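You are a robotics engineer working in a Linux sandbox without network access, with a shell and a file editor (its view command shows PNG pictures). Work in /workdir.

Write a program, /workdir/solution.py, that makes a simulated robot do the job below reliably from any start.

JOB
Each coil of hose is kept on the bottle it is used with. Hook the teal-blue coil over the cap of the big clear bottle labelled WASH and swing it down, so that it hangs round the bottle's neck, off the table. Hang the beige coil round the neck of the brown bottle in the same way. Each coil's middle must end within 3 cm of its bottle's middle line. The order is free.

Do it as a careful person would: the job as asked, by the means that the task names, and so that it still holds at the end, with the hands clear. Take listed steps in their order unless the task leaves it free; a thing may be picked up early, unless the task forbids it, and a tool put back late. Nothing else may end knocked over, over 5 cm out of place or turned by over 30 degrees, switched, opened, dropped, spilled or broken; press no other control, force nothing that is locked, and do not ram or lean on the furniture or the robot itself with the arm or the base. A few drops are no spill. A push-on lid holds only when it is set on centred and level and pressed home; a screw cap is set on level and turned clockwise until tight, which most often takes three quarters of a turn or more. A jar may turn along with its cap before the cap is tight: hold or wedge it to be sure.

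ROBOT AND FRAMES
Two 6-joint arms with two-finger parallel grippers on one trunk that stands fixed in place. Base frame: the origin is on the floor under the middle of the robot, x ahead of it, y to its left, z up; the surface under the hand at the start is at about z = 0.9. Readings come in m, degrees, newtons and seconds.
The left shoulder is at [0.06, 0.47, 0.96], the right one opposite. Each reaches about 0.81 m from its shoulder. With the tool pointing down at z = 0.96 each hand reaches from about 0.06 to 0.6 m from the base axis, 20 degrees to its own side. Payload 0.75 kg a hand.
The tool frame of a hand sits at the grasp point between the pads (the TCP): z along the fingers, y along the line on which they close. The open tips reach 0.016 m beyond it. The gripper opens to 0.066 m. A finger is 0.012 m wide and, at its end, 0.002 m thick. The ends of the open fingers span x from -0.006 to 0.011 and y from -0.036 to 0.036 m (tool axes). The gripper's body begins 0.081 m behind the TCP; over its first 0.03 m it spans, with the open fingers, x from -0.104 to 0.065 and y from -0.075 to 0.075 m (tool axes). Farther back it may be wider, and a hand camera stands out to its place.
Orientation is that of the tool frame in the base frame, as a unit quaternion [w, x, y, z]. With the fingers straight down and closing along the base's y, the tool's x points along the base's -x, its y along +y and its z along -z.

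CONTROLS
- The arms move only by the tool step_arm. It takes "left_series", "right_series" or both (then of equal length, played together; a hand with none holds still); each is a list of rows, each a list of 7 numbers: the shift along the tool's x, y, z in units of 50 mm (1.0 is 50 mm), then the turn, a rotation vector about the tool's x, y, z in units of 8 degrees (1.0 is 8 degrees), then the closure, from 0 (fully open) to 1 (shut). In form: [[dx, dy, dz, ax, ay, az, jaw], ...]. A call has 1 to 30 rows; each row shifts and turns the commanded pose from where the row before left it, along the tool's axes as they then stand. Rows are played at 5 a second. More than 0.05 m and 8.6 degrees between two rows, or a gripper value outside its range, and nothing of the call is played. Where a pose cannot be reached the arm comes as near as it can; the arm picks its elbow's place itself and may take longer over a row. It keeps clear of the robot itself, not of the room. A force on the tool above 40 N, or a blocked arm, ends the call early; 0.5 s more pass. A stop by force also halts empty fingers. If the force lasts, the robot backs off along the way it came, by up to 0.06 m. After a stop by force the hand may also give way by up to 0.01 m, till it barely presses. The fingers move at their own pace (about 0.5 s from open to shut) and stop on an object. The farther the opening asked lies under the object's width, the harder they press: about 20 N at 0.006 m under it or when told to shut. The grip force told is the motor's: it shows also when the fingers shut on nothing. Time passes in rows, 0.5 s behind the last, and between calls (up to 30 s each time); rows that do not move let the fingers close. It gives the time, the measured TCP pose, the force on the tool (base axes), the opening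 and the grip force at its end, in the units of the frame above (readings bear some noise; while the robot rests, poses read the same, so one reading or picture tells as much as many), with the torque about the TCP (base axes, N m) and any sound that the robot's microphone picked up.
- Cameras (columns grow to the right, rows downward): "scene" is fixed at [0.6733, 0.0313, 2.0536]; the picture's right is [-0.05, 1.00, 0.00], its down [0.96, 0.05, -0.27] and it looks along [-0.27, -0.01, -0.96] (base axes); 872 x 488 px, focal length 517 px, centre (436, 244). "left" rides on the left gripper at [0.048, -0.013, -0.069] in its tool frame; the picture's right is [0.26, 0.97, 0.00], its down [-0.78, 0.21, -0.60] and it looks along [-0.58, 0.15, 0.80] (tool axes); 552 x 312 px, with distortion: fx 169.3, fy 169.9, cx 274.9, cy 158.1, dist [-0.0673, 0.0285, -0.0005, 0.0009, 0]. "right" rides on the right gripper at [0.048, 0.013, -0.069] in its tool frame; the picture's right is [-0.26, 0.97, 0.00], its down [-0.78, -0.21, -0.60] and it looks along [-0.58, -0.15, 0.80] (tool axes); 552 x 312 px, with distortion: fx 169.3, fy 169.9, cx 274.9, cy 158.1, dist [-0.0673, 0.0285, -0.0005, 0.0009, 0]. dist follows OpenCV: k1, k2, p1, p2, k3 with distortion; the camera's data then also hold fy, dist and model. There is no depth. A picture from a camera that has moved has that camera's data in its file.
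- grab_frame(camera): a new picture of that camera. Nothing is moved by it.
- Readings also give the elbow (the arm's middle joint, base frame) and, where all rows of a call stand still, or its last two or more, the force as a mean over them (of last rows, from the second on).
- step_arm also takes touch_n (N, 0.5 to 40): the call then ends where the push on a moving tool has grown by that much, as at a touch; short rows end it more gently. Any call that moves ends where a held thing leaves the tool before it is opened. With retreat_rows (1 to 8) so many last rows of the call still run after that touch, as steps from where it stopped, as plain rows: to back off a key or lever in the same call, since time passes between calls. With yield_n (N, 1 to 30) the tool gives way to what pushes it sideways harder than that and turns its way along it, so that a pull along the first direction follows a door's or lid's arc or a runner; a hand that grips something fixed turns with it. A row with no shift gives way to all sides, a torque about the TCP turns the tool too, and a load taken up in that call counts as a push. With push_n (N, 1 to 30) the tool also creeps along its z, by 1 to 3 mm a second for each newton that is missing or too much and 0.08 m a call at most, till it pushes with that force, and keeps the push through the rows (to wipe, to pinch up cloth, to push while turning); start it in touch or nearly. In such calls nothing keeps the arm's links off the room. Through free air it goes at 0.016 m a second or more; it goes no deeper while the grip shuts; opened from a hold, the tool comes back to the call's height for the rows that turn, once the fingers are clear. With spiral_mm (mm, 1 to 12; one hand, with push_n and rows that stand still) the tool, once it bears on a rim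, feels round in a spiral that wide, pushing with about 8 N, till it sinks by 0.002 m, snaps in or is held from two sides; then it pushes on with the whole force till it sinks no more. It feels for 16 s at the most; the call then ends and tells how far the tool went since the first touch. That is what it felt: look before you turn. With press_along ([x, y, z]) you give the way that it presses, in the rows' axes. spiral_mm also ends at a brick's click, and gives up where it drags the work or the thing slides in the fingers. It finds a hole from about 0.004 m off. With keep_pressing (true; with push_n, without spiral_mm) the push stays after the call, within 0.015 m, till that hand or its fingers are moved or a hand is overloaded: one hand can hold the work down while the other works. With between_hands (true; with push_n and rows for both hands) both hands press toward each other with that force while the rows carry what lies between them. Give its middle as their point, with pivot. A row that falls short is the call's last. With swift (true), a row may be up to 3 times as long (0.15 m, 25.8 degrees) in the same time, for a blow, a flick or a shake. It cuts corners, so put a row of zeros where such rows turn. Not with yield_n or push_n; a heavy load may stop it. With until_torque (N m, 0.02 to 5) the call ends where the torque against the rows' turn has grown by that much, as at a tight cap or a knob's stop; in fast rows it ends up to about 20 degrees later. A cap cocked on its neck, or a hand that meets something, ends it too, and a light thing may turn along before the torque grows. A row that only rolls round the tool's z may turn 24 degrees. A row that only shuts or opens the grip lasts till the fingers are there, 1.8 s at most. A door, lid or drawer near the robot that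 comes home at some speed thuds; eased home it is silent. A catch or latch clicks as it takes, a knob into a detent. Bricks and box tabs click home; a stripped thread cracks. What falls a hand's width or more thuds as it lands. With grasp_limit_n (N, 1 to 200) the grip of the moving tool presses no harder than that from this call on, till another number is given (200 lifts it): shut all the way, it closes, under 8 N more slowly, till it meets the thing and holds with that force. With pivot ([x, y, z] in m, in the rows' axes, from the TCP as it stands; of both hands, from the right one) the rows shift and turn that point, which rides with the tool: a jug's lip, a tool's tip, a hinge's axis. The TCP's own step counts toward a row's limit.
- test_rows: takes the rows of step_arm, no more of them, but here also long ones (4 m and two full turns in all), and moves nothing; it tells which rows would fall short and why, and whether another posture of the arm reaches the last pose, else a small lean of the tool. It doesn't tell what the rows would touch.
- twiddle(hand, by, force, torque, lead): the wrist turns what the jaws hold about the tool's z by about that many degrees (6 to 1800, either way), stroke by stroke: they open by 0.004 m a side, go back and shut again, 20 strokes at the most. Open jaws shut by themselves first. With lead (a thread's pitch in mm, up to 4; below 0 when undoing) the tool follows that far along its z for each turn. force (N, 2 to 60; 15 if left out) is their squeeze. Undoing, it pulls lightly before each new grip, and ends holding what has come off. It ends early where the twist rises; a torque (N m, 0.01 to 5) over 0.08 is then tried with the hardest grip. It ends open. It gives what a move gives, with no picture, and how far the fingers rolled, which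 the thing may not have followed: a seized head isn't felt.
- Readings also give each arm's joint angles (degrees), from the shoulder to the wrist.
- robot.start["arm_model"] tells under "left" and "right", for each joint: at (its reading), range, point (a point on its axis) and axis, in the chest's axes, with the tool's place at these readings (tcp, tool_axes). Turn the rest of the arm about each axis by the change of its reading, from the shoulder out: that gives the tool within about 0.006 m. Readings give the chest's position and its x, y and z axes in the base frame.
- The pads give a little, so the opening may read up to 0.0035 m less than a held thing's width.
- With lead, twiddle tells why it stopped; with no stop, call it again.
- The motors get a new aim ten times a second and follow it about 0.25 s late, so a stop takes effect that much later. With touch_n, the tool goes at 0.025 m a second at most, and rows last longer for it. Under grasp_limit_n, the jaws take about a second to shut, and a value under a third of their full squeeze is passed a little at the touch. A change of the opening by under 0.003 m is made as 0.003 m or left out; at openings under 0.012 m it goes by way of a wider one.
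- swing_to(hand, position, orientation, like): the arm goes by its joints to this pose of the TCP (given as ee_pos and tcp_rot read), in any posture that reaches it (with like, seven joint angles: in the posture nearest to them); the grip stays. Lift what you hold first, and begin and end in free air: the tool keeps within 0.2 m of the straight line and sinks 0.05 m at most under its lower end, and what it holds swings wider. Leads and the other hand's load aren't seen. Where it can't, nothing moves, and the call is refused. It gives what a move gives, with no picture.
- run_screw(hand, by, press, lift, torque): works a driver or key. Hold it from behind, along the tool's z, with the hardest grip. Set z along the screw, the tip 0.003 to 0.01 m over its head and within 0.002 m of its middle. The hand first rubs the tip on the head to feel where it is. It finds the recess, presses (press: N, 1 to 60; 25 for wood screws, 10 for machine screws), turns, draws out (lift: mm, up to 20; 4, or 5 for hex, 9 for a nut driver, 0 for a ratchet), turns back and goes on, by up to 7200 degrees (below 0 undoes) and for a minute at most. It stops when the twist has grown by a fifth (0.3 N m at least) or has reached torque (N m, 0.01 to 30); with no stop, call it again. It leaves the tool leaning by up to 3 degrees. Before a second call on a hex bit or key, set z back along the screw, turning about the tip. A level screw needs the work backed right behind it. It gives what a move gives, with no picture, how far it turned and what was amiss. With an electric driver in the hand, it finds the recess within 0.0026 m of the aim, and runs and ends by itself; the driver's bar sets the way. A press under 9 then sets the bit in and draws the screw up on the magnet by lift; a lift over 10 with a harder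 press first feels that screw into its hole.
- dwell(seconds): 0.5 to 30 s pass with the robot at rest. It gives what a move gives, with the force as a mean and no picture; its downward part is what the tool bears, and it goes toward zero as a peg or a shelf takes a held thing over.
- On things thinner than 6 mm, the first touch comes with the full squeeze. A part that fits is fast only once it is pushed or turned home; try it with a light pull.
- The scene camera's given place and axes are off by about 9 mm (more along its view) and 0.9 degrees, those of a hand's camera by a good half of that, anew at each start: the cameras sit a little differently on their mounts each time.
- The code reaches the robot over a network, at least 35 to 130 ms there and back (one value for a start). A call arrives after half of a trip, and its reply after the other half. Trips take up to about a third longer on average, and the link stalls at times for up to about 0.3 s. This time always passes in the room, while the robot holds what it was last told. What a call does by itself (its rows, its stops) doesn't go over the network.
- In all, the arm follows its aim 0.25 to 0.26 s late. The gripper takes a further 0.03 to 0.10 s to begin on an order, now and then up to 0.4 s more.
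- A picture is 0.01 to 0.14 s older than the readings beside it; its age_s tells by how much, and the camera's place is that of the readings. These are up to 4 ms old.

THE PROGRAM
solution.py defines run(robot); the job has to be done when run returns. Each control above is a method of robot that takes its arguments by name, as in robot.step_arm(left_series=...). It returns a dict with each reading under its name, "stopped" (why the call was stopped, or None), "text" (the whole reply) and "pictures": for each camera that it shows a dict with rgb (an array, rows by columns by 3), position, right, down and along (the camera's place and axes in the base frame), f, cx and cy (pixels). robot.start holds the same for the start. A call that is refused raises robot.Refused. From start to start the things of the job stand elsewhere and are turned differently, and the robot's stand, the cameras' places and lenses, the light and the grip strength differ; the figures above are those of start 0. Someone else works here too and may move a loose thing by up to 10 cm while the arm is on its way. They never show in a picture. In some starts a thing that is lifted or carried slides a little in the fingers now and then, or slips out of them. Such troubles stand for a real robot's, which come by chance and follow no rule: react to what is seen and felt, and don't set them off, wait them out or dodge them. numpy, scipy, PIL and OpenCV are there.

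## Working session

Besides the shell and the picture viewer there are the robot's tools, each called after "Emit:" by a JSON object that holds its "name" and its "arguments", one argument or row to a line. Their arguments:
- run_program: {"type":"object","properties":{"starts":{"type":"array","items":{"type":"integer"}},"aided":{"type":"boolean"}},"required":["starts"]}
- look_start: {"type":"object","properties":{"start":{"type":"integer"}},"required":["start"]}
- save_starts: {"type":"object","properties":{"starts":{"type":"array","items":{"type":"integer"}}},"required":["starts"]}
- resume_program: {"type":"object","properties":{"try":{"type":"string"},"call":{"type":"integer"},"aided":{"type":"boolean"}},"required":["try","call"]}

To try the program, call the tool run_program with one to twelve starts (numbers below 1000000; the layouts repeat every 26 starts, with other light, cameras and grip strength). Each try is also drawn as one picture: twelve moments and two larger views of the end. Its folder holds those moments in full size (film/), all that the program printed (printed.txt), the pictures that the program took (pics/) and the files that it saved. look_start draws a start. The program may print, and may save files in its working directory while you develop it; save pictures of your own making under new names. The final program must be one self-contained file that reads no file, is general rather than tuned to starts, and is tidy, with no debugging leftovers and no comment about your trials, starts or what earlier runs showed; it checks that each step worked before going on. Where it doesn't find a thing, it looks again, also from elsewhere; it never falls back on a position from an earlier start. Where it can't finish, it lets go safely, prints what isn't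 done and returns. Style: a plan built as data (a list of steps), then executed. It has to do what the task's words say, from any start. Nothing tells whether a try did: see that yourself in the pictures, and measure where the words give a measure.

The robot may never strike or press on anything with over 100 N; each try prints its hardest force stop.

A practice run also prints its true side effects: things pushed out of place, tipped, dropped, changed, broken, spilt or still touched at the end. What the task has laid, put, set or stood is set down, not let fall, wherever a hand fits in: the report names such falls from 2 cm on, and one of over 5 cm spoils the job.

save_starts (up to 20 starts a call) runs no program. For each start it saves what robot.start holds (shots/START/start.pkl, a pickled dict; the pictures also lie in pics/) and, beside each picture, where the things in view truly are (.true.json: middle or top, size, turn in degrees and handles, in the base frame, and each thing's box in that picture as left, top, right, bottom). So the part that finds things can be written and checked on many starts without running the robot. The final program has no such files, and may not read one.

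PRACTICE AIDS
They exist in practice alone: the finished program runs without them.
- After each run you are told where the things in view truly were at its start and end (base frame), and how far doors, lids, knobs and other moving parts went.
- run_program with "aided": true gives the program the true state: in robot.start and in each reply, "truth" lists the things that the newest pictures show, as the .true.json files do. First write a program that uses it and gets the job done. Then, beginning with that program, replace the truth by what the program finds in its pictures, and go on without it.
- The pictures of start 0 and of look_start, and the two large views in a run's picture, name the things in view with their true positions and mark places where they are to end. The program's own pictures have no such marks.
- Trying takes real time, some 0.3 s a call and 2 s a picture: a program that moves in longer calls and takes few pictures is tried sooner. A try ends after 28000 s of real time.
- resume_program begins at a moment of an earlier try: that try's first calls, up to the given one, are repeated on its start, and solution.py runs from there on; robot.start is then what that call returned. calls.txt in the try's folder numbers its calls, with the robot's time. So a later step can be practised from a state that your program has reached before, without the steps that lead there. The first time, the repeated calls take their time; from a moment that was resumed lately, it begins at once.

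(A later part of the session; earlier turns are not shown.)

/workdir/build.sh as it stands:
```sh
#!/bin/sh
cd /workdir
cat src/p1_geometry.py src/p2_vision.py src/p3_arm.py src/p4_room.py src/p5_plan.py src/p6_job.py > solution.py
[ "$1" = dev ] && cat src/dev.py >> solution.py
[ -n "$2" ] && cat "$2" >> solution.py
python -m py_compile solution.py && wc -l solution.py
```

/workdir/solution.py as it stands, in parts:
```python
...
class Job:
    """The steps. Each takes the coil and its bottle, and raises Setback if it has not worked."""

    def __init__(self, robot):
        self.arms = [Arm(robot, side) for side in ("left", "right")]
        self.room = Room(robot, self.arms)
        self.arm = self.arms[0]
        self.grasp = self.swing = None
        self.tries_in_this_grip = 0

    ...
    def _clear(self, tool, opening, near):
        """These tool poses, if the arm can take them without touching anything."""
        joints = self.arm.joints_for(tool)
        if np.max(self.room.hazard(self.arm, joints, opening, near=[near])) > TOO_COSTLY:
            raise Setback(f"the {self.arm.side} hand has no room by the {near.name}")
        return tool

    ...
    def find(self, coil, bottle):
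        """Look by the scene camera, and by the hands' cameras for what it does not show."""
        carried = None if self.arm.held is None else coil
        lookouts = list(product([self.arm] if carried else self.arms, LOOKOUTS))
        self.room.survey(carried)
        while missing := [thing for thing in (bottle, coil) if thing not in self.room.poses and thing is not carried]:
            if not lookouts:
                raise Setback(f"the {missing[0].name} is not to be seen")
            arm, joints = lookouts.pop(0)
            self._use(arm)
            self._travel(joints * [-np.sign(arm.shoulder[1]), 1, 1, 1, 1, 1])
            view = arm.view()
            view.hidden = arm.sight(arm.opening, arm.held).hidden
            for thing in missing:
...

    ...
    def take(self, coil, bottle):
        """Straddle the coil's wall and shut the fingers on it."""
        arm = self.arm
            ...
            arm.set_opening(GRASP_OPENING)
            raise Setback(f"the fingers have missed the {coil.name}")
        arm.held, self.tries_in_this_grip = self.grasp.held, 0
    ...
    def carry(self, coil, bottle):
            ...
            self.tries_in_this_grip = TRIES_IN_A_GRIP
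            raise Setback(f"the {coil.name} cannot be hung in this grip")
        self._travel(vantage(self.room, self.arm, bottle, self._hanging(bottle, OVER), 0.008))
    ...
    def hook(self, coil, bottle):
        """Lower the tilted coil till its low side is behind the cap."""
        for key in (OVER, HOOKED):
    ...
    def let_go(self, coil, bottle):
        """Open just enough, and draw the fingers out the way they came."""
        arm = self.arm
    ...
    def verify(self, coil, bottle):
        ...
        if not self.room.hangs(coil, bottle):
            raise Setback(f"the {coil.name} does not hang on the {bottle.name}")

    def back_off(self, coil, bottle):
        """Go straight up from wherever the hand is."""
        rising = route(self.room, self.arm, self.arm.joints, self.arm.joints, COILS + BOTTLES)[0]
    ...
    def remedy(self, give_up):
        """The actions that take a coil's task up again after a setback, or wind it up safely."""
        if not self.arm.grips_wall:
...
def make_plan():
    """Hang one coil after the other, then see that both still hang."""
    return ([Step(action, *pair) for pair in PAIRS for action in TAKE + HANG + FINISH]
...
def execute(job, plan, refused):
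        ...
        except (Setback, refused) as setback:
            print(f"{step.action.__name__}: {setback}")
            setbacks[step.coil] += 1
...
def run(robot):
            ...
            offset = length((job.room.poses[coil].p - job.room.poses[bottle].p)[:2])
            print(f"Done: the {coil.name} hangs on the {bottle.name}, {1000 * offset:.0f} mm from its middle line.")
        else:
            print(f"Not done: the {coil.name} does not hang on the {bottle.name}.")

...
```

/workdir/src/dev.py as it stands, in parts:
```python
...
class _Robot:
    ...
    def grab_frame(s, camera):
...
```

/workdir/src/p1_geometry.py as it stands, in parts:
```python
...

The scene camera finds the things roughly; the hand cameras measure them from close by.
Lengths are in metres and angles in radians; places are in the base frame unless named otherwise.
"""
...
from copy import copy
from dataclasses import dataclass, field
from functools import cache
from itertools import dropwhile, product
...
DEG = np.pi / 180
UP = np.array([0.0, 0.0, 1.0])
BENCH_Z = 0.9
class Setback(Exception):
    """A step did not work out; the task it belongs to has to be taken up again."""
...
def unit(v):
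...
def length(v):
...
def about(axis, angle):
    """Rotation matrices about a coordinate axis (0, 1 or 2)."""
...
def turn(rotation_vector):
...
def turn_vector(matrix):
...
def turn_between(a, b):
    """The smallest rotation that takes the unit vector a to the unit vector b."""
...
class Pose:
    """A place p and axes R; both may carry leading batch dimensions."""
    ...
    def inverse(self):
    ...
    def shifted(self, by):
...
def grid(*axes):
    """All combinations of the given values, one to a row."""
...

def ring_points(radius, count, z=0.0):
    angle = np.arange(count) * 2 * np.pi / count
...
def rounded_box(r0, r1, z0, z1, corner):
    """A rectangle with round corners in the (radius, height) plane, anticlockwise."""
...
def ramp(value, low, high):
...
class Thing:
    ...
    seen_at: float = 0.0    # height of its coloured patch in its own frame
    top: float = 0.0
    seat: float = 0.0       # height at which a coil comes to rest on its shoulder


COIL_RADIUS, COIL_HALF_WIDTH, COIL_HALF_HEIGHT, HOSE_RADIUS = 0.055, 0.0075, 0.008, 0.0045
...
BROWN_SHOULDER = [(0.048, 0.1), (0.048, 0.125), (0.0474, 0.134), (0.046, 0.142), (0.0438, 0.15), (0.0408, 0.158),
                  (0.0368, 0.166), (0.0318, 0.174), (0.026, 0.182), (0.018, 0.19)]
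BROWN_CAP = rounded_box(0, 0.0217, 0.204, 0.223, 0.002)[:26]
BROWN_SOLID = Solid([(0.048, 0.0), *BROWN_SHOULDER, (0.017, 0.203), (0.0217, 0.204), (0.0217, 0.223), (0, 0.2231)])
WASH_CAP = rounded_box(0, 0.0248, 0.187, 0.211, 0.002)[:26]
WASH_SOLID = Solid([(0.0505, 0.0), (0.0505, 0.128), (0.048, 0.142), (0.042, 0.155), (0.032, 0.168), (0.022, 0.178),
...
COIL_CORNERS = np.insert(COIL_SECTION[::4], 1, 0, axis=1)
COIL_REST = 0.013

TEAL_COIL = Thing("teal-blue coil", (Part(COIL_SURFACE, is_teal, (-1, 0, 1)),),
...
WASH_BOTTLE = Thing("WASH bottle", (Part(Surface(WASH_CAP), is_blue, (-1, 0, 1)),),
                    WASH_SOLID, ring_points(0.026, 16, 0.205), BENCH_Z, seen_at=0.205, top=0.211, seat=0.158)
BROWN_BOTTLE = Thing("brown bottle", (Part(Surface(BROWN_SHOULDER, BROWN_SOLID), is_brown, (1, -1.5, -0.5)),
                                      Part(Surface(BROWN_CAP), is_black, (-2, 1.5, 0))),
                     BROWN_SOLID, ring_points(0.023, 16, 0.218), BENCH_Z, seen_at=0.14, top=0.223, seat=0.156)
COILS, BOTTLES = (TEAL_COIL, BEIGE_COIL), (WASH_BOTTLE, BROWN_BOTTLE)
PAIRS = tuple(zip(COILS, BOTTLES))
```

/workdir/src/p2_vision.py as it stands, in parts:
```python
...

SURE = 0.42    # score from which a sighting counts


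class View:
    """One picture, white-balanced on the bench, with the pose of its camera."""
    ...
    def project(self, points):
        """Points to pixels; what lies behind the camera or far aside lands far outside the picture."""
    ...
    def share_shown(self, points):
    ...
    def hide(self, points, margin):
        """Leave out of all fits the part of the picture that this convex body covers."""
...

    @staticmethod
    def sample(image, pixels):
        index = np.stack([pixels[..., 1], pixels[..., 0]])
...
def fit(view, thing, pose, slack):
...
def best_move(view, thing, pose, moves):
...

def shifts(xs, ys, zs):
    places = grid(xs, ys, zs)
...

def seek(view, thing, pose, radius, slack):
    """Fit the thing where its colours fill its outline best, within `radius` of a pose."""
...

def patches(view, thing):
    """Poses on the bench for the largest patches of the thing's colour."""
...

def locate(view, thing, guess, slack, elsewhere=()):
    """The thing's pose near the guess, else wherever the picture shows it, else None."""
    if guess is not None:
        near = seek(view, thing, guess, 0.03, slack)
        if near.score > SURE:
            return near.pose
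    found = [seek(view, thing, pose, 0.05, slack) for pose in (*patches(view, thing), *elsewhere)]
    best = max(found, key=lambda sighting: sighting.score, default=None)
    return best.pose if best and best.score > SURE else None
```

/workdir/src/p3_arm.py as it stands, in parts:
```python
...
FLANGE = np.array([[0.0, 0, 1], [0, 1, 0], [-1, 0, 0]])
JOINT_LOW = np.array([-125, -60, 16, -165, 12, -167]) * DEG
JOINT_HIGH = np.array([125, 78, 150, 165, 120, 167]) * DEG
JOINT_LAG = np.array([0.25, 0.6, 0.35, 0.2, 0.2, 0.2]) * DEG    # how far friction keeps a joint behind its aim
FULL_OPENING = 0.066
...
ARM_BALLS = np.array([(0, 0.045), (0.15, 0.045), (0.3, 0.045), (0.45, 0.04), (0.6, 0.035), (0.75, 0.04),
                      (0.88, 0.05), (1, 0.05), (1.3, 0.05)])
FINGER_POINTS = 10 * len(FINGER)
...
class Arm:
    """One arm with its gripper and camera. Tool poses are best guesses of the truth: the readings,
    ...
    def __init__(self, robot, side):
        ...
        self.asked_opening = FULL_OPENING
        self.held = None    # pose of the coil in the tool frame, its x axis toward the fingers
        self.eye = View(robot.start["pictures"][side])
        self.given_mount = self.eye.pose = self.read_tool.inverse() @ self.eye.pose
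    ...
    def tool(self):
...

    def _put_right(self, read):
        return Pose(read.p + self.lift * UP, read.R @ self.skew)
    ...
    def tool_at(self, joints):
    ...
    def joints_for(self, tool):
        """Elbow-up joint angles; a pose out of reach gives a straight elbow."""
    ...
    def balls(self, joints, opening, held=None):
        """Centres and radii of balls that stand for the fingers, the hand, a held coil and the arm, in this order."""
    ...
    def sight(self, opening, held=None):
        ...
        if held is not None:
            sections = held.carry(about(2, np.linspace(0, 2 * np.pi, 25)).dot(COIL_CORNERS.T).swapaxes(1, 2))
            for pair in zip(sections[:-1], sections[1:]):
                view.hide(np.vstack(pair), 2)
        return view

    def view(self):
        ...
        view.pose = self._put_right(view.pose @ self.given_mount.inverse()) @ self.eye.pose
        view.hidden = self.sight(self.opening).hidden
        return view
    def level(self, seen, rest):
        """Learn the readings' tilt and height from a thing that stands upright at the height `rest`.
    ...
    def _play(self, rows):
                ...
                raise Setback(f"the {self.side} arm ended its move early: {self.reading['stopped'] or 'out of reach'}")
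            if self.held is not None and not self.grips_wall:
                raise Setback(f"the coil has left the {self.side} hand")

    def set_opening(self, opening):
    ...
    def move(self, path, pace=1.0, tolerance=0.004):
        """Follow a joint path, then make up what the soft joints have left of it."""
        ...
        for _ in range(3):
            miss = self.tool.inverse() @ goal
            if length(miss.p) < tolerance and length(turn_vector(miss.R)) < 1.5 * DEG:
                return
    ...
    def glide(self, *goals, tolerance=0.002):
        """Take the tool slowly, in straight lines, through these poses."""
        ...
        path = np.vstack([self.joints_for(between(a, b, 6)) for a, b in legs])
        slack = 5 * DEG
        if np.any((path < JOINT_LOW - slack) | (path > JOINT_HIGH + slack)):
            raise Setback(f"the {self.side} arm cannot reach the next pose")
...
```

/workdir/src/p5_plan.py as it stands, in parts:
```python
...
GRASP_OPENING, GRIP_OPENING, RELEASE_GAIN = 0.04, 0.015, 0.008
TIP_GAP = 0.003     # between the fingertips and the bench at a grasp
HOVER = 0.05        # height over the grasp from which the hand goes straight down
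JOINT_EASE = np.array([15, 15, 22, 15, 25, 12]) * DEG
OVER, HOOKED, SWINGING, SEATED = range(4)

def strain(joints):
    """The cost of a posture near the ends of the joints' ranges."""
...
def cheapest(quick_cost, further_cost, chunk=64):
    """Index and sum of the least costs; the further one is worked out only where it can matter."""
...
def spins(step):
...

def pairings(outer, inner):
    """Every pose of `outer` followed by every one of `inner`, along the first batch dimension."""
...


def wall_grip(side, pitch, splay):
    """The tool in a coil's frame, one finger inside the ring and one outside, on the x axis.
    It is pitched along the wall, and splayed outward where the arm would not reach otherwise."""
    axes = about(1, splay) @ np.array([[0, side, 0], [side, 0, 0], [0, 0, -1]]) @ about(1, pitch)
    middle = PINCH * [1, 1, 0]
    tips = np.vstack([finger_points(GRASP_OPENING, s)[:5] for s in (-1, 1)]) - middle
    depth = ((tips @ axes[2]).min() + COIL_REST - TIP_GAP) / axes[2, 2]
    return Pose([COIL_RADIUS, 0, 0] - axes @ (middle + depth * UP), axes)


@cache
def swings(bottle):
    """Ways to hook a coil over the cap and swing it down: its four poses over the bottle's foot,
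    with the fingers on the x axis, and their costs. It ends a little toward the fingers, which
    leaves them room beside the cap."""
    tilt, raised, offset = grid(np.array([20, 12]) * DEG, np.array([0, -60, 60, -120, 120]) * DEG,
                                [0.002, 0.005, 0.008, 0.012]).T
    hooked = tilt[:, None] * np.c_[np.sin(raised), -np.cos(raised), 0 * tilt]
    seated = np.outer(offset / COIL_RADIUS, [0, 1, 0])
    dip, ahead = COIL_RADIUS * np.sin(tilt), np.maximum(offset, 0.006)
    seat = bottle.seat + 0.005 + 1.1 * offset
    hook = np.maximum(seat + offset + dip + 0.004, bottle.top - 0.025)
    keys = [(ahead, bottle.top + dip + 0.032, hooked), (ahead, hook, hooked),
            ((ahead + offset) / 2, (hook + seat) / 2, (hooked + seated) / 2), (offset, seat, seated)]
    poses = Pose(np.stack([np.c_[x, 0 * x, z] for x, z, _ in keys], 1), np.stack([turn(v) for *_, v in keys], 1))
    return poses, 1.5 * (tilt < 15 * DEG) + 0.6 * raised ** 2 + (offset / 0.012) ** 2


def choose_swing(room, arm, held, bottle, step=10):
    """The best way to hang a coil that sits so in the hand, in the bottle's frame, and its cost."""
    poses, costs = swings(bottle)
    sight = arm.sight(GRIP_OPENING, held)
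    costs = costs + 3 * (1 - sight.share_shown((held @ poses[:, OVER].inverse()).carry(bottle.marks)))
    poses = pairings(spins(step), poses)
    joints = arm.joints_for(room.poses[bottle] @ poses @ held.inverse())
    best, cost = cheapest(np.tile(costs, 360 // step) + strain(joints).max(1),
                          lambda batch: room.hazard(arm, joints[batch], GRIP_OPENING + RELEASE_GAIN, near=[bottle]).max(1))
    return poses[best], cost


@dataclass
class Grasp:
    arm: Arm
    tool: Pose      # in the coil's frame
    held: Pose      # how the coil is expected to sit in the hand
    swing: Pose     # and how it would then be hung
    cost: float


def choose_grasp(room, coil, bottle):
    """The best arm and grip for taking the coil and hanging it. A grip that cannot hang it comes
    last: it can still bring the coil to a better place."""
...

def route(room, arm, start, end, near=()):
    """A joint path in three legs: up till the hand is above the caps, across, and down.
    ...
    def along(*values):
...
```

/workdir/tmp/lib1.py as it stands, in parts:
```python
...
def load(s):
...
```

View /workdir/tmp/a.png

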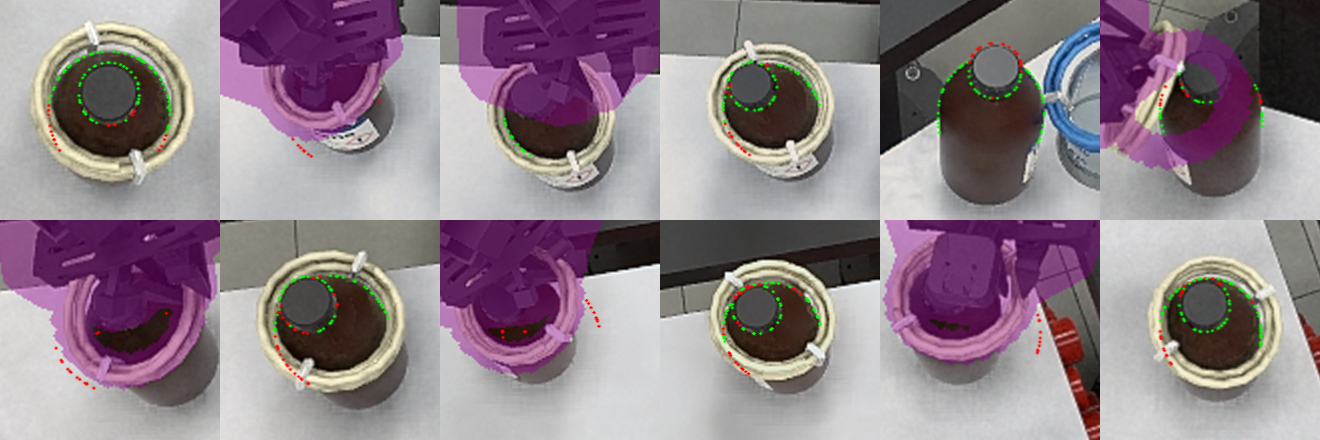

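```bash
cd /workdir; cp -r src src_v1; python - <<'E'
def edit(p,pairs):
    s=open(p).read()
    for a,b in pairs:
        assert s.count(a)==1,(p,a,s.count(a))
        s=s.replace(a,b)
    open(p,'w').write(s)

edit('src/p1_geometry.py',[
("The scene camera finds the things roughly; the hand cameras measure them from close by.\n",
 "The scene camera finds the things. A hand's camera measures the coil before it is taken and as it\nsits in the fingers; the scene camera then lines the held coil up with the cap.\n"),
('''def ring_points(''','''def pairings(outer, inner):
    """Every pose of `outer` followed by every one of `inner`, along the first batch dimension."""
    pairs = outer[(slice(None),) + (None,) * (inner.p.ndim - 1)] @ inner
    return Pose(pairs.p.reshape(-1, *inner.p.shape[1:]), pairs.R.reshape(-1, *inner.R.shape[1:]))


def shifts(xs, ys, zs):
    places = grid(xs, ys, zs)
    return Pose(places, np.tile(np.eye(3), (len(places), 1, 1)))


def turns_about(pivot, turns):
    return Pose(pivot - turns @ pivot, turns)


def angle_between(a, b):
    return length(turn_vector(a.R.T @ b.R))


def ring_points('''),
("    top: float = 0.0\n    seat: float = 0.0       # height at which a coil comes to rest on its shoulder\n","    top: float = 0.0\n"),
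("(0.0368, 0.166), (0.0318, 0.174), (0.026, 0.182), (0.018, 0.19)]","(0.036, 0.166), (0.03, 0.174), (0.0225, 0.182), (0.017, 0.186)]"),
("rounded_box(0, 0.0217, 0.204","rounded_box(0, 0.0212, 0.204"),
("rounded_box(0, 0.0248, 0.187, 0.211","rounded_box(0, 0.0236, 0.188, 0.2105"),
("COIL_REST = 0.013\n","COIL_REST, COIL_SEAT = 0.013, 0.149    # height of a coil's middle on the bench, and on a bottle's shoulder\n"),
(", top=0.211, seat=0.158)",", top=0.211)"),(", top=0.223, seat=0.156)",", top=0.223)"),
])

s=open('src/p2_vision.py').read()
a=s.index("def shifts("); b=s.index("def seek(")
s=s[:a]+s[b:]
s=s.replace("SURE = 0.42    # score from which a sighting counts\n","""SURE = 0.42     # score from which a sighting counts
CLEAN = 0.8     # support from which there is no need to search on
ALOFT_SLACK = (0.01, 0.01, 0.008, 0.15, 0.15, 0.001)
""")
s=s.replace('''def patches(''','''def seek_aloft(view, coil, pose, radius):
    """The same for a coil that is off the bench and may be tilted any way."""
    span, near, leans = np.linspace(-radius, radius, 21), np.linspace(-0.012, 0.012, 7), np.linspace(-28, 28, 5) * DEG
    pose = best_move(view, coil, Pose(pose.p), shifts(span, span, [0]))
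    moves = pairings(shifts(near, near, [0]), turns_about(pose.p, turn(grid(leans, leans, [0]))))
    return fit(view, coil, best_move(view, coil, pose, moves), ALOFT_SLACK)


def patches(''')
s=s[:s.index("def locate(")]+'''def locate(view, thing, guess, slack, elsewhere=()):
    """A sighting of the thing near the guess, else wherever the picture shows it, else None."""
    def search(pose, radius):
        if pose.p[2] > thing.rest + 0.02:
            return seek_aloft(view, thing, pose, radius)
        return seek(view, thing, pose, radius, slack)

    found = [] if guess is None else [search(guess, 0.03)]
    if not (found and found[0].score > SURE and found[0].support > CLEAN):
        found += [search(pose, 0.05) for pose in (*patches(view, thing), *elsewhere)]
    return max((seen for seen in found if seen.score > SURE), key=lambda seen: seen.score, default=None)


'''
open('src/p2_vision.py','w').write(s)

edit('src/p3_arm.py',[
("JOINT_LOW = np.array([-125, -60, 16,","JOINT_LOW = np.array([-125, -60, 18,"),
("        self.held = None    # pose of the coil in the tool frame, its x axis toward the fingers\n",
 "        self.load = None    # the coil in the hand\n        self.held = None    # its pose in the tool frame, with its x axis toward the fingers\n"),
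("    def _put_right(self, read):","    def hold(self, load, held):\n        self.load, self.held = load, held\n\n    def _put_right(self, read):"),
("self.sight(self.opening).hidden","self.sight(self.opening, self.held).hidden"),
("            if self.held is not None and not self.grips_wall:\n                raise Setback(f\"the coil has left the {self.side} hand\")",
 "            if self.load and not self.grips_wall:\n                raise Setback(f\"the {self.load.name} has left the {self.side} hand\")"),
("        slack = 5 * DEG\n        if np.any((path < JOINT_LOW - slack) | (path > JOINT_HIGH + slack)):","        if np.any((path < JOINT_LOW - JOINT_SPARE) | (path > JOINT_HIGH + JOINT_SPARE)):"),
("JOINT_LAG = ","JOINT_SPARE = 6 * DEG                                          # how far past these a joint can still go\nJOINT_LAG = "),
("""            miss = self.tool.inverse() @ goal
            if length(miss.p) < tolerance and length(turn_vector(miss.R)) < 1.5 * DEG:""",
"""            if length(self.tool.p - goal.p) < tolerance and angle_between(self.tool, goal) < 400 * DEG * max(tolerance, 0.004):"""),
])
edit('src/p3_arm.py',[("angle_between(self.tool, goal) < 400 * DEG * max(tolerance, 0.004):","angle_between(self.tool, goal) < DEG + 5 * tolerance:")])
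E
cat > src/p4_room.py <<'E'
# ---------------------------------------------------------------- the room

SCENE_SLACK = (0.01, 0.01, 0.002, 0.02, 0.02, 0.001)
ANCHOR_SLACK = (0.01, 0.01, 0.0005, 0.04, 0.04, 0.001)
HAND_SLACK = (0.012, 0.012, 0.008, 0.06, 0.06, 0.001)
GRIP_SLACK = (0.006, 0.006, 0.006, 0.15, 0.15, 0.001)
PINCH = np.array([0.003, 0.0, 0.006])    # where the pads meet a coil's wall, in the tool frame
SAFE_Z = BENCH_Z + max(bottle.top for bottle in BOTTLES) + 0.025
OPEN_DEPTH = 0.6                         # beyond this, and beyond the job's things, fittings overhang the bench
CLUTTER_HEIGHT, CLUTTER_CELL, CLUTTER_CORNER = 0.09, 0.01, np.array([0.0, -0.8])
TOO_COSTLY = 30.0


def squeeze(gap, margin):
    """The cost of a gap narrower than its margin: mild at first, forbidding near a touch."""
    lack = np.maximum(1 - gap / margin, 0)
    return 4 * lack ** 2 + 1000 * np.maximum(lack - 0.7, 0) ** 2


def standing(thing, seen, tolerance):
    """The upright pose on the bench that a sighting means, or None if it is too tilted or too far off it."""
    place = seen.p + thing.seen_at * (seen.axis - UP)
    if seen.lean < 12 * DEG and abs(place[2] - thing.rest) < tolerance:
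        return Pose(np.r_[place[:2], thing.rest])
    return None


def aloft(seen):
    return Pose(seen.p, turn_between(UP, seen.axis))


class Room:
    """What is known of the things on the bench. A coil in a hand belongs to that arm instead."""

    def __init__(self, robot, arms):
        self.robot, self.arms = robot, arms
        self.poses = {}                  # where each was last seen; it stays an obstacle there
        self.lost = {*COILS, *BOTTLES}   # those that have to be looked for
        self.overseen = set()            # those that the scene camera has seen where they now are
        self.in_view = set()             # those that it saw in its last picture
        self.scene_turn = np.eye(3)      # what makes the scene camera agree with the arm
        self.aimed = False               # whether its last picture has renewed that
        self.depths = None               # least and greatest x of the things as they were first found
        self.mishaps = []                # tool poses at which a step has failed
        self.strange = np.zeros(robot.start["pictures"]["scene"]["rgb"].shape[:2], np.float32)
        self.clutter = np.zeros((100, 160), np.float32)

    def place(self, thing, pose):
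        """Note where the thing is. Tells whether that is news."""
        moved = thing not in self.poses or length(pose.p - self.poses[thing].p) > 0.025
        if moved:
            self.overseen.discard(thing)
        self.poses[thing] = pose
        self.lost.discard(thing)
        return moved

    def lose(self, thing):
        self.lost.add(thing)
        self.overseen.discard(thing)

    def without(self, thing):
        other = copy(self)
        other.poses = {key: pose for key, pose in self.poses.items() if key is not thing}
        return other

    def seat(self, bottle):
        return self.poses[bottle].shifted(COIL_SEAT * UP)

    def seats(self, thing):
        return [self.seat(bottle) for bottle in BOTTLES if bottle in self.poses and thing in COILS]

    def hangs(self, coil, bottle):
        if self.lost & {coil, bottle}:
            return False
        offset = self.poses[coil].p - self.seat(bottle).p
        return length(offset[:2]) < 0.025 and abs(offset[2]) < 0.03

    def sight(self, thing, view):
        """The thing's pose as a hand camera's view shows it, or None."""
        seen = locate(view, thing, self.poses.get(thing), HAND_SLACK, self.seats(thing))
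        return seen and seen.pose

    def survey(self, anchor=None):
        """Bring the poses up to date by the scene camera, and give the things that have moved or gone.
        The camera is first put right by a held coil, or by an anchor that a hand camera has just measured."""
        view = View(self.robot.grab_frame(camera="scene")["pictures"]["scene"])
        view.pose = Pose(view.pose.p, self.scene_turn @ view.pose.R)
        carried = {arm.load: arm.tool @ arm.held for arm in self.arms if arm.load}
        known = {anchor: self.poses[anchor]} if anchor else carried
        self._hide_arms(view)
        self.aimed = any(self._aim_scene_camera(view, thing, pose) for thing, pose in known.items())
        if anchor:
            self.poses.update(known)
        self._hide_arms(view)
        for pose in carried.values():
            view.hide_coil(pose)
        self.in_view = set()
        changed = [thing for thing in BOTTLES + COILS if thing not in known and self._update(view, thing)]
        if self.depths is None and self.poses:
            self.depths = np.percentile([pose.p[0] for pose in self.poses.values()], [0, 100])
        self._map_clutter(view)
        return changed

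    def _hide_arms(self, view):
        view.hidden[:] = 0
        ways = np.vstack([np.eye(3), -np.eye(3)])
        for arm in self.arms:
            centres, radii = arm.balls(arm.joints, arm.opening)
            skin, hand = centres[:, None] + radii[:, None, None] * ways, -len(ARM_BALLS)
            for piece in (skin[:FINGER_POINTS], skin[FINGER_POINTS:hand], skin[hand:-1], skin[-2:]):
                view.hide(piece.reshape(-1, 3), 3)

    def _aim_scene_camera(self, view, thing, pose):
        """Turn the camera so that it shows the thing at this pose; all that it has placed goes along."""
        seen = seek(view, thing, pose, 0.04, ANCHOR_SLACK)
        if seen.support < CLEAN or seen.score < 0.55:
            return False
        eye = view.pose.p
        given, true = (at.p + thing.seen_at * at.axis for at in (seen.pose, pose))
        fix = turn_between(unit(given - eye), unit(true - eye))
        self.scene_turn = fix @ self.scene_turn
        view.pose = Pose(eye, fix @ view.pose.R)
        for other in self.overseen:
            ray = self.poses[other].p + other.seen_at * UP - eye
            turned = fix @ ray
            self.poses[other] = self.poses[other].shifted(turned * ray[2] / turned[2] - ray)
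        if self.depths is not None:
            self.depths += true[0] - given[0]
        return True

    def _update(self, view, thing):
        before = self.poses.get(thing)
        seen = locate(view, thing, before, SCENE_SLACK, self.seats(thing))
        if seen is None:
            gone = thing in self.overseen and view.share_shown(before.carry(thing.marks)) > 0.9
            if gone:
                self.lose(thing)
            return gone
        pose = standing(thing, seen.pose, 0.02) or aloft(seen.pose)
        if thing in self.overseen and seen.shown < 0.7 and length(pose.p - before.p) < 0.008:
            pose = before
        moved = self.place(thing, pose)
        self.overseen.add(thing)
        self.in_view.add(thing)
        return moved

    def _map_clutter(self, view):
        """Whatever is not bare bench in the scene picture counts as a low obstacle."""
        for thing, pose in self.poses.items():
            view.hide(pose.carry(np.vstack([ring_points(0.064, 16, z) for z in (-COIL_REST, thing.top)])), 3)
        smooth = cv2.GaussianBlur(view.rgb, (0, 0), 2)
        self.strange = np.where(view.hidden, self.strange, smooth.min(2) < 0.6).astype(np.float32)
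        cells = np.stack(np.indices(self.clutter.shape), -1) * CLUTTER_CELL + CLUTTER_CORNER
        taken = view.sample(self.strange, view.project(np.insert(cells, 2, BENCH_Z, axis=2)))
        self.clutter = cv2.GaussianBlur(cv2.dilate(taken, np.ones((3, 3))), (0, 0), 1)

    def clutter_at(self, places):
        cells = (places[..., :2] - CLUTTER_CORNER) / CLUTTER_CELL
        return map_coordinates(self.clutter, np.moveaxis(cells, -1, 0), order=1)

    def hazard(self, arm, joints, opening, held=None, near=()):
        """The cost of how close postures come to things (to those in `near` they are meant to),
        to the fittings over the back of the bench and, with a held coil, to its front edge."""
        centres, radii = arm.balls(joints, opening, held)
        height = centres[..., 2] - radii - BENCH_Z
        fingers, others = np.split(height, [FINGER_POINTS], -1)
        cost = squeeze(np.minimum(fingers.min(-1) + 0.018, others.min(-1)), 0.02)
        for thing, pose in self.poses.items():
            gap = (thing.distance((centres - pose.p) @ pose.R) - radii).min(-1)
            cost += squeeze(gap, 0.008 if thing in near else 0.035)
        cost += 10 * (self.clutter_at(centres) * ramp(height, CLUTTER_HEIGHT, 0)).max(-1) ** 2
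        front, back = (0, 0) if self.depths is None else self.depths
        beyond = np.maximum(centres[..., 0] + radii - max(back, OPEN_DEPTH), 0) * ramp(height + 2 * radii, 0.06, 0.11)
        cost += (beyond.max(-1) / 0.012) ** 2
        if held is not None:
            cost += (np.maximum(front - (arm.tool_at(joints) @ held).p[..., 0], 0) / 0.025) ** 2
        return cost

    def ill_luck(self, tools):
        """The cost of trying again what has failed."""
        return sum(3 * np.exp(-np.sum((tools.p - bad.p) ** 2, -1) / 0.06 ** 2 - 4 * np.sum((tools.R - bad.R) ** 2, (-1, -2)))
                   for bad in self.mishaps)


def measure_in_hand(arm, view):
    """Find how the coil sits in the fingers. Gives the angle by which it has slipped."""
    coil, before, pinch = arm.load, arm.tool @ arm.held, arm.tool @ Pose(PINCH)
    view.hidden = arm.sight(arm.opening).hidden
    turns = turn(grid(np.arange(-42, 43, 7), np.arange(-28, 29, 7), np.arange(-21, 22, 7)) * DEG)
    best = best_move(view, coil, before, turns_about(pinch.p, before.R @ turns @ before.R.T))
    seen = max((fit(view, coil, pose, GRIP_SLACK) for pose in (before, best)), key=lambda sighting: sighting.score)
    at_wall = (seen.pose.inverse() @ pinch).p
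    if seen.support < 0.5 or seen.count < 50 or coil.distance(at_wall) > 0.015:
        raise Setback(f"the {coil.name} does not show in the hand")
    now = seen.pose @ Pose(np.zeros(3), about(2, np.arctan2(at_wall[1], at_wall[0])))
    arm.hold(coil, arm.tool.inverse() @ now)
    view.hide_coil(now)
    return angle_between(before, now)


E
python - <<'E'
def edit(p,pairs):
    s=open(p).read()
    for a,b in pairs:
        assert s.count(a)==1,(p,a,s.count(a))
        s=s.replace(a,b)
    open(p,'w').write(s)
edit('src/p2_vision.py',[("    @staticmethod\n    def sample(",'''    def hide_coil(self, pose):
        sections = pose.carry(about(2, np.linspace(0, 2 * np.pi, 25)).dot(COIL_CORNERS.T).swapaxes(1, 2))
        for pair in zip(sections[:-1], sections[1:]):
            self.hide(np.vstack(pair), 2)

    @staticmethod
    def sample(''')])
edit('src/p3_arm.py',[('''            sections = held.carry(about(2, np.linspace(0, 2 * np.pi, 25)).dot(COIL_CORNERS.T).swapaxes(1, 2))
            for pair in zip(sections[:-1], sections[1:]):
                view.hide(np.vstack(pair), 2)
''','''            view.hide_coil(held)
''')])
s=open('src/p5_plan.py').read()
a=s.index("def pairings("); b=s.index("def wall_grip("); s=s[:a]+s[b:]
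s=s.replace("JOINT_EASE = np.array([15, 15, 22, 15, 25, 12]) * DEG\n","""JOINT_EASE = np.array([15, 15, 26, 15, 25, 14]) * DEG
# Grips as side, pitch and splay. Only with the hand's camera uppermost does it see a held coil well.
HANGING_GRIPS = grid([-1, 1], [0, 15, 24, 32, 39], [0]) * [1, DEG, DEG]
FETCHING_GRIPS = grid([-1, 1], [-48, -40, -30, -15, 0, 15, 30, 39], [0, 10, 20, 30]) * [1, DEG, DEG]
""")
s=s.replace("HOVER = 0.05        # height over the grasp from which the hand goes straight down\n","HOVER = 0.05        # height over the grasp from which the hand goes straight down\nLIFT = 0.025        # and to which it lifts the coil straight up\n")
a=s.index("@cache\ndef swings("); b=s.index("def route(")
s=s[:a]+'''@cache
def swings(bottle):
    """Ways to hook a coil over the cap and swing it down: its four poses over the bottle's foot,
    with the fingers on the x axis, and their costs. It ends a little toward the fingers, which
    leaves them room beside the cap, with its other side on the shoulder."""
    tilt, raised, offset = grid(np.array([12, 20, 28]) * DEG, np.array([0, -60, 60, -120, 120]) * DEG,
                                [0.002, 0.005, 0.008, 0.012]).T
    hooked = tilt[:, None] * np.c_[np.sin(raised), -np.cos(raised), 0 * tilt]
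    seated = np.outer(offset / COIL_RADIUS, [0, 1, 0])
    dip, ahead = COIL_RADIUS * np.sin(tilt), np.maximum(offset, 0.005)
    seat = COIL_SEAT + 2.6 * offset
    hook = np.maximum(seat + offset + dip + 0.004, bottle.top - 0.025)
    keys = [(ahead, bottle.top + dip + 0.032, hooked), (ahead, hook, hooked),
            ((ahead + offset) / 2, (hook + seat) / 2, (hooked + seated) / 2), (offset, seat, seated)]
    poses = Pose(np.stack([np.c_[x, 0 * x, z] for x, z, _ in keys], 1), np.stack([turn(v) for *_, v in keys], 1))
    return poses, (tilt / DEG - 20) ** 2 / 40 + 0.6 * raised ** 2 + (offset / 0.01) ** 2


def choose_swing(room, arm, held, bottle, start, step=10):
    """The best way, in the bottle's frame, to hang a coil that sits so in the hand, and its cost."""
    poses, costs = swings(bottle)
    sight = arm.sight(GRIP_OPENING, held)
    costs = costs + 2 * (1 - sight.share_shown((held @ poses[:, OVER].inverse()).carry(bottle.marks)))
    poses = pairings(spins(step), poses)
    tools = room.poses[bottle] @ poses @ held.inverse()
    joints = arm.joints_for(tools)
    costs = (np.tile(costs, 360 // step) + strain(joints).max(1) + room.ill_luck(tools[:, HOOKED])
             + 0.4 * np.abs(joints[:, OVER] - start).max(1))
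    best, cost = cheapest(costs, lambda batch: room.hazard(arm, joints[batch], GRIP_OPENING + RELEASE_GAIN,
                                                           near=[bottle]).max(1))
    return poses[best], cost


@dataclass
class Grasp:
    arm: Arm
    tool: Pose      # in the coil's frame
    held: Pose      # how the coil will sit in the hand once the pads have squared it
    cost: float
    hangs: bool = False


def grasps(room, coil, grips):
    """For each arm and grip that can take the coil, the best place on its wall."""
    for arm in room.arms:
        sight = arm.sight(GRASP_OPENING)
        for side, pitch, splay in grips:
            tools = spins(10) @ wall_grip(side, pitch, splay)
            down = room.poses[coil] @ tools
            joints = np.stack([arm.joints_for(down.shifted(height * UP)) for height in (0, HOVER)], 1)
            shown = sight.share_shown(tools[0].shifted(LIFT * UP).inverse().carry(coil.marks))
            costs = (strain(joints).max(1) + room.ill_luck(down.shifted(LIFT * UP))
                     + 4 * (1 - shown) ** 2 + 4 * (pitch - 20 * DEG) ** 2 + (splay / (8 * DEG)) ** 2)
            best, cost = cheapest(costs, lambda batch: room.hazard(arm, joints[batch], GRASP_OPENING, near=[coil]).max(1), 12)
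            if cost < TOO_COSTLY:
                squared = wall_grip(side, pitch, 0).shifted(GRASP_OPENING / 2 * np.sin(splay) * UP)
                yield Grasp(arm, tools[best], squared.inverse(), cost)


def choose_grasp(room, coil, bottle):
    """The best grasp for taking the coil and hanging it; failing that, for fetching it to a better place."""
    def hanging_cost(batch):
        grasp = options[batch[0]]
        start = grasp.arm.joints_for(room.poses[coil] @ grasp.tool)
        return np.array([choose_swing(room.without(coil), grasp.arm, grasp.held, bottle, start, 15)[1]])

    if options := [grasp for grasp in grasps(room, coil, HANGING_GRIPS) if grasp.cost < TOO_COSTLY / 2]:
        best, cost = cheapest(np.array([grasp.cost for grasp in options]), hanging_cost, 1)
        if cost < TOO_COSTLY:
            return replace(options[best], hangs=True)
    if options := list(grasps(room, coil, FETCHING_GRIPS)):
        return min(options, key=lambda grasp: grasp.cost)
    raise Setback(f"no hand can get at the {coil.name}")


def lowest(arm, joints, opening, held):
    centres, radii = arm.balls(joints, opening, held)
    return (centres[..., 2] - radii)[..., :-len(ARM_BALLS)].min(-1)


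def vantage(room, arm, bottle, around, doubt):
    """Joint angles, near the tool pose `around` and safely high, from which both the hand's camera
    and the scene camera see the cap, even if it is `doubt` away from where it is thought to be."""
    span, tilts = np.linspace(-0.09, 0.09, 7), np.array([-30, -15, 0, 15, 30]) * DEG
    moves = grid(span, span, [0, 0.02, 0.045], tilts, tilts)
    tools = Pose(around.p + moves[:, :3], turn(np.c_[moves[:, 3:], 0 * moves[:, 0]]) @ around.R)
    joints = arm.joints_for(tools)
    marks = room.poses[bottle].carry(np.vstack([bottle.marks, ring_points(0.025 + doubt, 16, bottle.top)]))
    shown = arm.sight(arm.opening, arm.held).share_shown(tools.inverse().carry(marks))
    cap = marks.mean(0)
    skyward = unit(np.array(room.robot.start["pictures"]["scene"]["position"]) - cap)

    def further(batch):
        centres, radii = arm.balls(joints[batch], arm.opening, arm.held)
        aside = (np.linalg.norm(np.cross(centres - cap, skyward), axis=-1) - radii).min(-1)
        return (room.hazard(arm, joints[batch], arm.opening, arm.held) + 400 * doubt * ramp(aside, 0.05, 0)
                + 100 * (lowest(arm, joints[batch], arm.opening, arm.held) < SAFE_Z))

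    best, cost = cheapest(strain(joints) + room.ill_luck(tools) + 25 * (1 - shown)
                          + np.sum((moves / [0.07, 0.07, 0.05, 0.4, 0.4]) ** 2, 1), further)
    if cost > 2 * TOO_COSTLY:
        raise Setback(f"the {arm.side} hand cannot get a look at the {bottle.name}")
    return joints[best]


def choose_berth(room, grasp, bottle):
    """A tool pose that lays the held coil on bare bench, well clear of everything, where an arm that
    reaches the bottle can take it anew."""
    def stretch(arm, places):
        return (np.maximum(np.linalg.norm((places - arm.shoulder)[..., :2], axis=-1) - 0.5, 0) / 0.07) ** 2

    arm = grasp.arm
    berths = shifts(np.arange(room.depths[0] + 0.05, max(room.depths[1], OPEN_DEPTH), 0.025),
                    np.arange(-0.45, 0.46, 0.025), [BENCH_Z + COIL_REST + 0.002])
    skirt = berths.carry(ring_points(0.075, 12))
    costs = (20 * room.clutter_at(skirt).max(1) + np.linalg.norm((berths.p - arm.tool.p)[:, :2], axis=1) / 0.1
             + np.min([stretch(other, berths.p) + stretch(other, room.poses[bottle].p) for other in room.arms], 0))
    for thing, pose in room.poses.items():
        costs += squeeze(thing.distance((skirt - pose.p) @ pose.R).min(1), 0.07)
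    tools = pairings(berths, spins(15) @ grasp.held.inverse())
    joints = np.stack([arm.joints_for(tools.shifted(height * UP)) for height in (0, HOVER)], 1)
    best, cost = cheapest(np.repeat(costs, 24) + strain(joints).max(1) + room.ill_luck(tools),
                          lambda batch: room.hazard(arm, joints[batch], GRASP_OPENING).max(1))
    if cost > 2 * TOO_COSTLY:
        raise Setback("there is no free place to lay the coil down")
    return tools[best]


'''+s[b:]
open('src/p5_plan.py','w').write(s.rstrip()+"\n\n\n")
edit('src/p1_geometry.py',[("from dataclasses import dataclass, field\n","from dataclasses import dataclass, field, replace\n")])
E
cat > src/p6_job.py <<'E'
# ---------------------------------------------------------------- the job

LOOKOUTS = np.array([(15, 0, 70, 0, 85, 0), (55, 0, 70, 0, 85, 0), (45, -8, 76, 0, 108, 0)]) * DEG  # of the right arm
TRIES_IN_A_GRIP, SETBACKS_FOR_A_COIL, TRIES_TO_WIND_UP = 4, 14, 4


class Job:
    """The steps. Each takes the coil and its bottle, and raises Setback if it has not worked."""

    def __init__(self, robot):
        self.arms = [Arm(robot, side) for side in ("left", "right")]
        self.room = Room(robot, self.arms)
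        self.arm = self.arms[0]
        self.gauged = False
        self.grasp = self.swing = None
        self.way_in = []
        self.tries_left = 0     # at hanging the coil in its present grip

    def _travel(self, joints, near=(), stay_high=False):
        legs = route(self.room, self.arm, self.arm.joints, joints, near)
        self.arm.move(np.vstack(legs[:2] if stay_high else legs))

    def _use(self, arm):
        if arm is not self.arm:
            self.park()
            self.arm = arm

    def _check_room(self, anchor=None):
        if changed := self.room.survey(anchor):
            raise Setback(f"the {changed[0].name} is no longer where it was")

    def _measure(self, thing):
        """Place the thing by the empty hand's camera, and bring the scene camera into line with that."""
        arm, room = self.arm, self.room
        before, seen = room.poses[thing], room.sight(thing, arm.view())
        pose = seen and standing(thing, seen, 0.025)
        if thing in COILS and seen:
            pose = arm.level(seen, thing.rest) if pose else aloft(seen)
        if pose is None:
            room.lose(thing)
            raise Setback(f"the {thing.name} does not show in the hand's camera")
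        room.place(thing, pose)
        self._check_room(thing)
        if length(pose.p - before.p) > 0.05:
            raise Setback(f"the {thing.name} is no longer where it was")

    def _line_up(self, bottle, needed):
        """Measure the held coil, and the bottle against it: by the scene camera where that sees both,
        else by the hand's. Gives the angle by which the coil has slipped."""
        room, view = self.room, self.arm.view()
        slip = measure_in_hand(self.arm, view)
        self._check_room()
        if room.aimed and bottle in room.in_view:
            return slip
        before, seen = room.poses[bottle], room.sight(bottle, view)
        pose = seen and standing(bottle, seen, 0.025)
        if pose is None:
            if bottle not in room.in_view and (needed or view.share_shown(before.carry(bottle.marks)) > 0.9):
                room.lose(bottle)
                raise Setback(f"the {bottle.name} does not show under the coil")
        elif not (room.aimed and bottle in room.overseen and length(pose.p - before.p) < 0.012):
            if room.place(bottle, pose):
                raise Setback(f"the {bottle.name} is no longer where it was")
        return slip

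    def _clear(self, tool, opening, near):
        """This tool pose, if the arm can take it without touching anything."""
        if self.room.hazard(self.arm, self.arm.joints_for(tool)[None], opening, near=[near])[0] > TOO_COSTLY:
            raise Setback(f"the {self.arm.side} hand has no room by the {near.name}")
        return tool

    def _over_coil(self, coil, height):
        pose = self.room.poses[coil]
        return self._clear((pose @ self.grasp.tool).shifted(height * pose.axis), GRASP_OPENING, coil)

    def _hanging(self, bottle, key):
        return self._clear(self.room.poses[bottle] @ self.swing[key] @ self.arm.held.inverse(), self.arm.opening, bottle)

    def _plan_swing(self, coil, bottle):
        self.swing, cost = choose_swing(self.room, self.arm, self.arm.held, bottle, self.arm.joints)
        if cost > TOO_COSTLY:
            self.tries_left = 0
            raise Setback(f"the {coil.name} cannot be hung in this grip")

    def find(self, coil, bottle):
        """Look by the scene camera, and by the hands' cameras for what it does not show."""
        room = self.room
        lookouts = list(product([self.arm] if self.arm.load else self.arms, LOOKOUTS))
        room.survey()
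        while missing := [thing for thing in (bottle, coil) if thing in room.lost and thing is not self.arm.load]:
            if not lookouts:
                raise Setback(f"the {missing[0].name} is not to be seen")
            arm, joints = lookouts.pop(0)
            self._use(arm)
            self._travel(joints * [-np.sign(arm.shoulder[1]), 1, 1, 1, 1, 1])
            view = arm.view()
            for thing in missing:
                if seen := room.sight(thing, view):
                    if pose := standing(thing, seen, 0.04) or (thing in COILS and aloft(seen)):
                        room.place(thing, pose)
            room.survey()

    def gauge(self, coil, bottle):
        """Before a hand first goes down among the things, put the scene camera right from safe height."""
        if not self.gauged:
            cap = self.room.poses[bottle].p + bottle.top * UP
            self._use(min(self.arms, key=lambda arm: length(cap - arm.shoulder)))
            x, y, _ = outward = unit((cap - self.arm.shoulder) * [1, 1, 0])
            around = Pose(cap + 0.06 * (UP - outward), about(2, np.arctan2(y, x)) @ about(1, np.pi))
            self._travel(vantage(self.room, self.arm, bottle, around, 0.025))
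            self._measure(bottle)
            self.gauged = True

    def approach(self, coil, bottle):
        self.grasp = choose_grasp(self.room, coil, bottle)
        self._use(self.grasp.arm)
        self.arm.set_opening(GRASP_OPENING)
        self._travel(self.arm.joints_for(self._over_coil(coil, HOVER)), [coil], stay_high=True)
        self._check_room()
        self._travel(self.arm.joints_for(self._over_coil(coil, HOVER)), [coil])
        self._measure(coil)

    def take(self, coil, bottle):
        """Straddle the coil's wall and shut the fingers on it."""
        arm = self.arm
        if length(arm.tool.p - self._over_coil(coil, HOVER).p) > 0.012:
            arm.glide(self._over_coil(coil, HOVER))
        arm.glide(self._over_coil(coil, 0.03))
        self._measure(coil)
        arm.glide(self._over_coil(coil, 0.02), self._over_coil(coil, 0.01))
        arm.glide(self._over_coil(coil, 0))
        arm.set_opening(0)
        if not arm.grips_wall:
            raise Setback(f"the fingers have missed the {coil.name}")
        arm.hold(coil, self.grasp.held)
        self.room.lose(coil)
        del self.room.poses[coil]
        self.tries_left = TRIES_IN_A_GRIP * self.grasp.hangs

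    def lift(self, coil, bottle):
        self.arm.glide(self.arm.tool.shifted(LIFT * UP), tolerance=0.008)
        if not self.grasp.hangs:
            raise Setback(f"the {coil.name} has to be laid in a better place and taken anew")
        measure_in_hand(self.arm, self.arm.view())
        self._check_room()

    def carry(self, coil, bottle):
        """Bring the coil high up beside its bottle's cap, where the cameras see both."""
        self._plan_swing(coil, bottle)
        self._travel(vantage(self.room, self.arm, bottle, self._hanging(bottle, OVER), 0.01))
        self._line_up(bottle, needed=True)

    def poise(self, coil, bottle):
        """Hold the coil tilted over the cap; if it has slipped on the way, find a new way to hang it."""
        for _ in range(3):
            self._plan_swing(coil, bottle)
            self._travel(self.arm.joints_for(self._hanging(bottle, OVER)), [bottle])
            if self._line_up(bottle, needed=False) < 6 * DEG:
                return
        raise Setback(f"the {coil.name} does not keep still in the fingers")

    def hook(self, coil, bottle):
        """Lower the tilted coil till its low side is behind the cap."""
        for key in (OVER, HOOKED):
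            self.arm.glide(self._hanging(bottle, key))
        if measure_in_hand(self.arm, self.arm.view()) > 20 * DEG:
            raise Setback(f"the {coil.name} has been turned aside on its way over the cap")

    def swing_down(self, coil, bottle):
        poses = [self._hanging(bottle, key) for key in (HOOKED, SWINGING, SEATED)]
        self.arm.glide(*poses[1:], tolerance=0.004)
        self.way_in = [self.arm.joints_for(pose) for pose in poses[:2]]

    def let_go(self, coil, bottle):
        """Open just enough, and draw the fingers out the way they came."""
        arm = self.arm
        arm.hold(None, None)
        self.room.poses[coil] = self.room.seat(bottle)
        arm.set_opening(arm.opening + RELEASE_GAIN + 0.002)
        arm.move(np.array(self.way_in[::-1]), 0.3, 0.008)

    def park(self, coil=None, bottle=None):
        if np.abs(self.arm.joints - self.arm.home).max() > 5 * DEG:
            self._travel(self.arm.home, COILS + BOTTLES)

    def verify(self, coil, bottle):
        self.find(coil, bottle)
        if not self.room.hangs(coil, bottle):
            raise Setback(f"the {coil.name} does not hang on the {bottle.name}")

    def back_off(self, coil, bottle):
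        """Go straight up from wherever the hand is."""
        rising = route(self.room, self.arm, self.arm.joints, self.arm.joints, COILS + BOTTLES)[0]
        if len(rising) > 1:
            self.arm.move(rising, 0.6, 0.01)

    def lay_down(self, coil, bottle):
        """Set the held coil on the bench, with the hand as it was when it took it."""
        arm = self.arm
        berth = choose_berth(self.room, self.grasp, bottle)
        hover = arm.joints_for(berth.shifted(HOVER * UP))
        self._travel(hover, stay_high=True)
        self._check_room()
        self._travel(hover)
        arm.glide(berth.shifted(0.015 * UP))
        arm.glide(berth, tolerance=0.012)
        arm.hold(None, None)
        self.room.poses[coil] = aloft(berth @ self.grasp.held)
        arm.set_opening(GRASP_OPENING)
        arm.glide(berth.shifted(HOVER * UP), tolerance=0.008)

    def remedy(self, give_up):
        """The actions that take a coil's task up again after a setback, or wind it up safely."""
        self.room.mishaps.append(self.arm.tool)
        self.tries_left -= 1
        if not self.arm.grips_wall:
            self.arm.hold(None, None)
        if self.arm.load and self.tries_left > 0 and not give_up:
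            return (Job.back_off, Job.find) + HANG + FINISH
        clear_away = (Job.back_off,) + (Job.lay_down,) * bool(self.arm.load) + (Job.park,)
        return clear_away if give_up else clear_away + TAKE + HANG + FINISH


TAKE = (Job.find, Job.gauge, Job.approach, Job.take, Job.lift)
HANG = (Job.carry, Job.poise, Job.hook, Job.swing_down, Job.let_go)
FINISH = (Job.park, Job.verify)


@dataclass(frozen=True)
class Step:
    action: callable
    coil: Thing
    bottle: Thing


def make_plan():
    """Hang one coil after the other, then see that both still hang."""
    return ([Step(action, *pair) for pair in PAIRS for action in TAKE + HANG + FINISH]
            + [Step(Job.verify, *pair) for pair in PAIRS])


def execute(job, plan, refused):
    pending, setbacks = list(plan), Counter()
    while pending:
        step = pending.pop(0)
        if step.action in TAKE[1:] + HANG and job.room.hangs(step.coil, step.bottle):
            continue
        try:
            step.action(job, step.coil, step.bottle)
        except (Setback, refused) as setback:
            print(f"{step.action.__name__}: {setback}")
            setbacks[step.coil] += 1
            overdrawn = setbacks[step.coil] - SETBACKS_FOR_A_COIL
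            remedy = job.remedy(give_up=overdrawn >= 0) if overdrawn < TRIES_TO_WIND_UP else ()
            pending = ([Step(action, step.coil, step.bottle) for action in remedy]
                       + list(dropwhile(lambda later: later.coil is step.coil, pending)))


def run(robot):
    job = Job(robot)
    execute(job, make_plan(), robot.Refused)
    for coil, bottle in PAIRS:
        if job.room.hangs(coil, bottle):
            offset = length((job.room.poses[coil].p - job.room.poses[bottle].p)[:2])
            print(f"Done: the {coil.name} hangs on the {bottle.name}, {1000 * offset:.0f} mm from its middle line.")
        else:
            print(f"Not done: the {coil.name} does not hang on the {bottle.name}.")
E
./build.sh
```

```text
1423 solution.py
```

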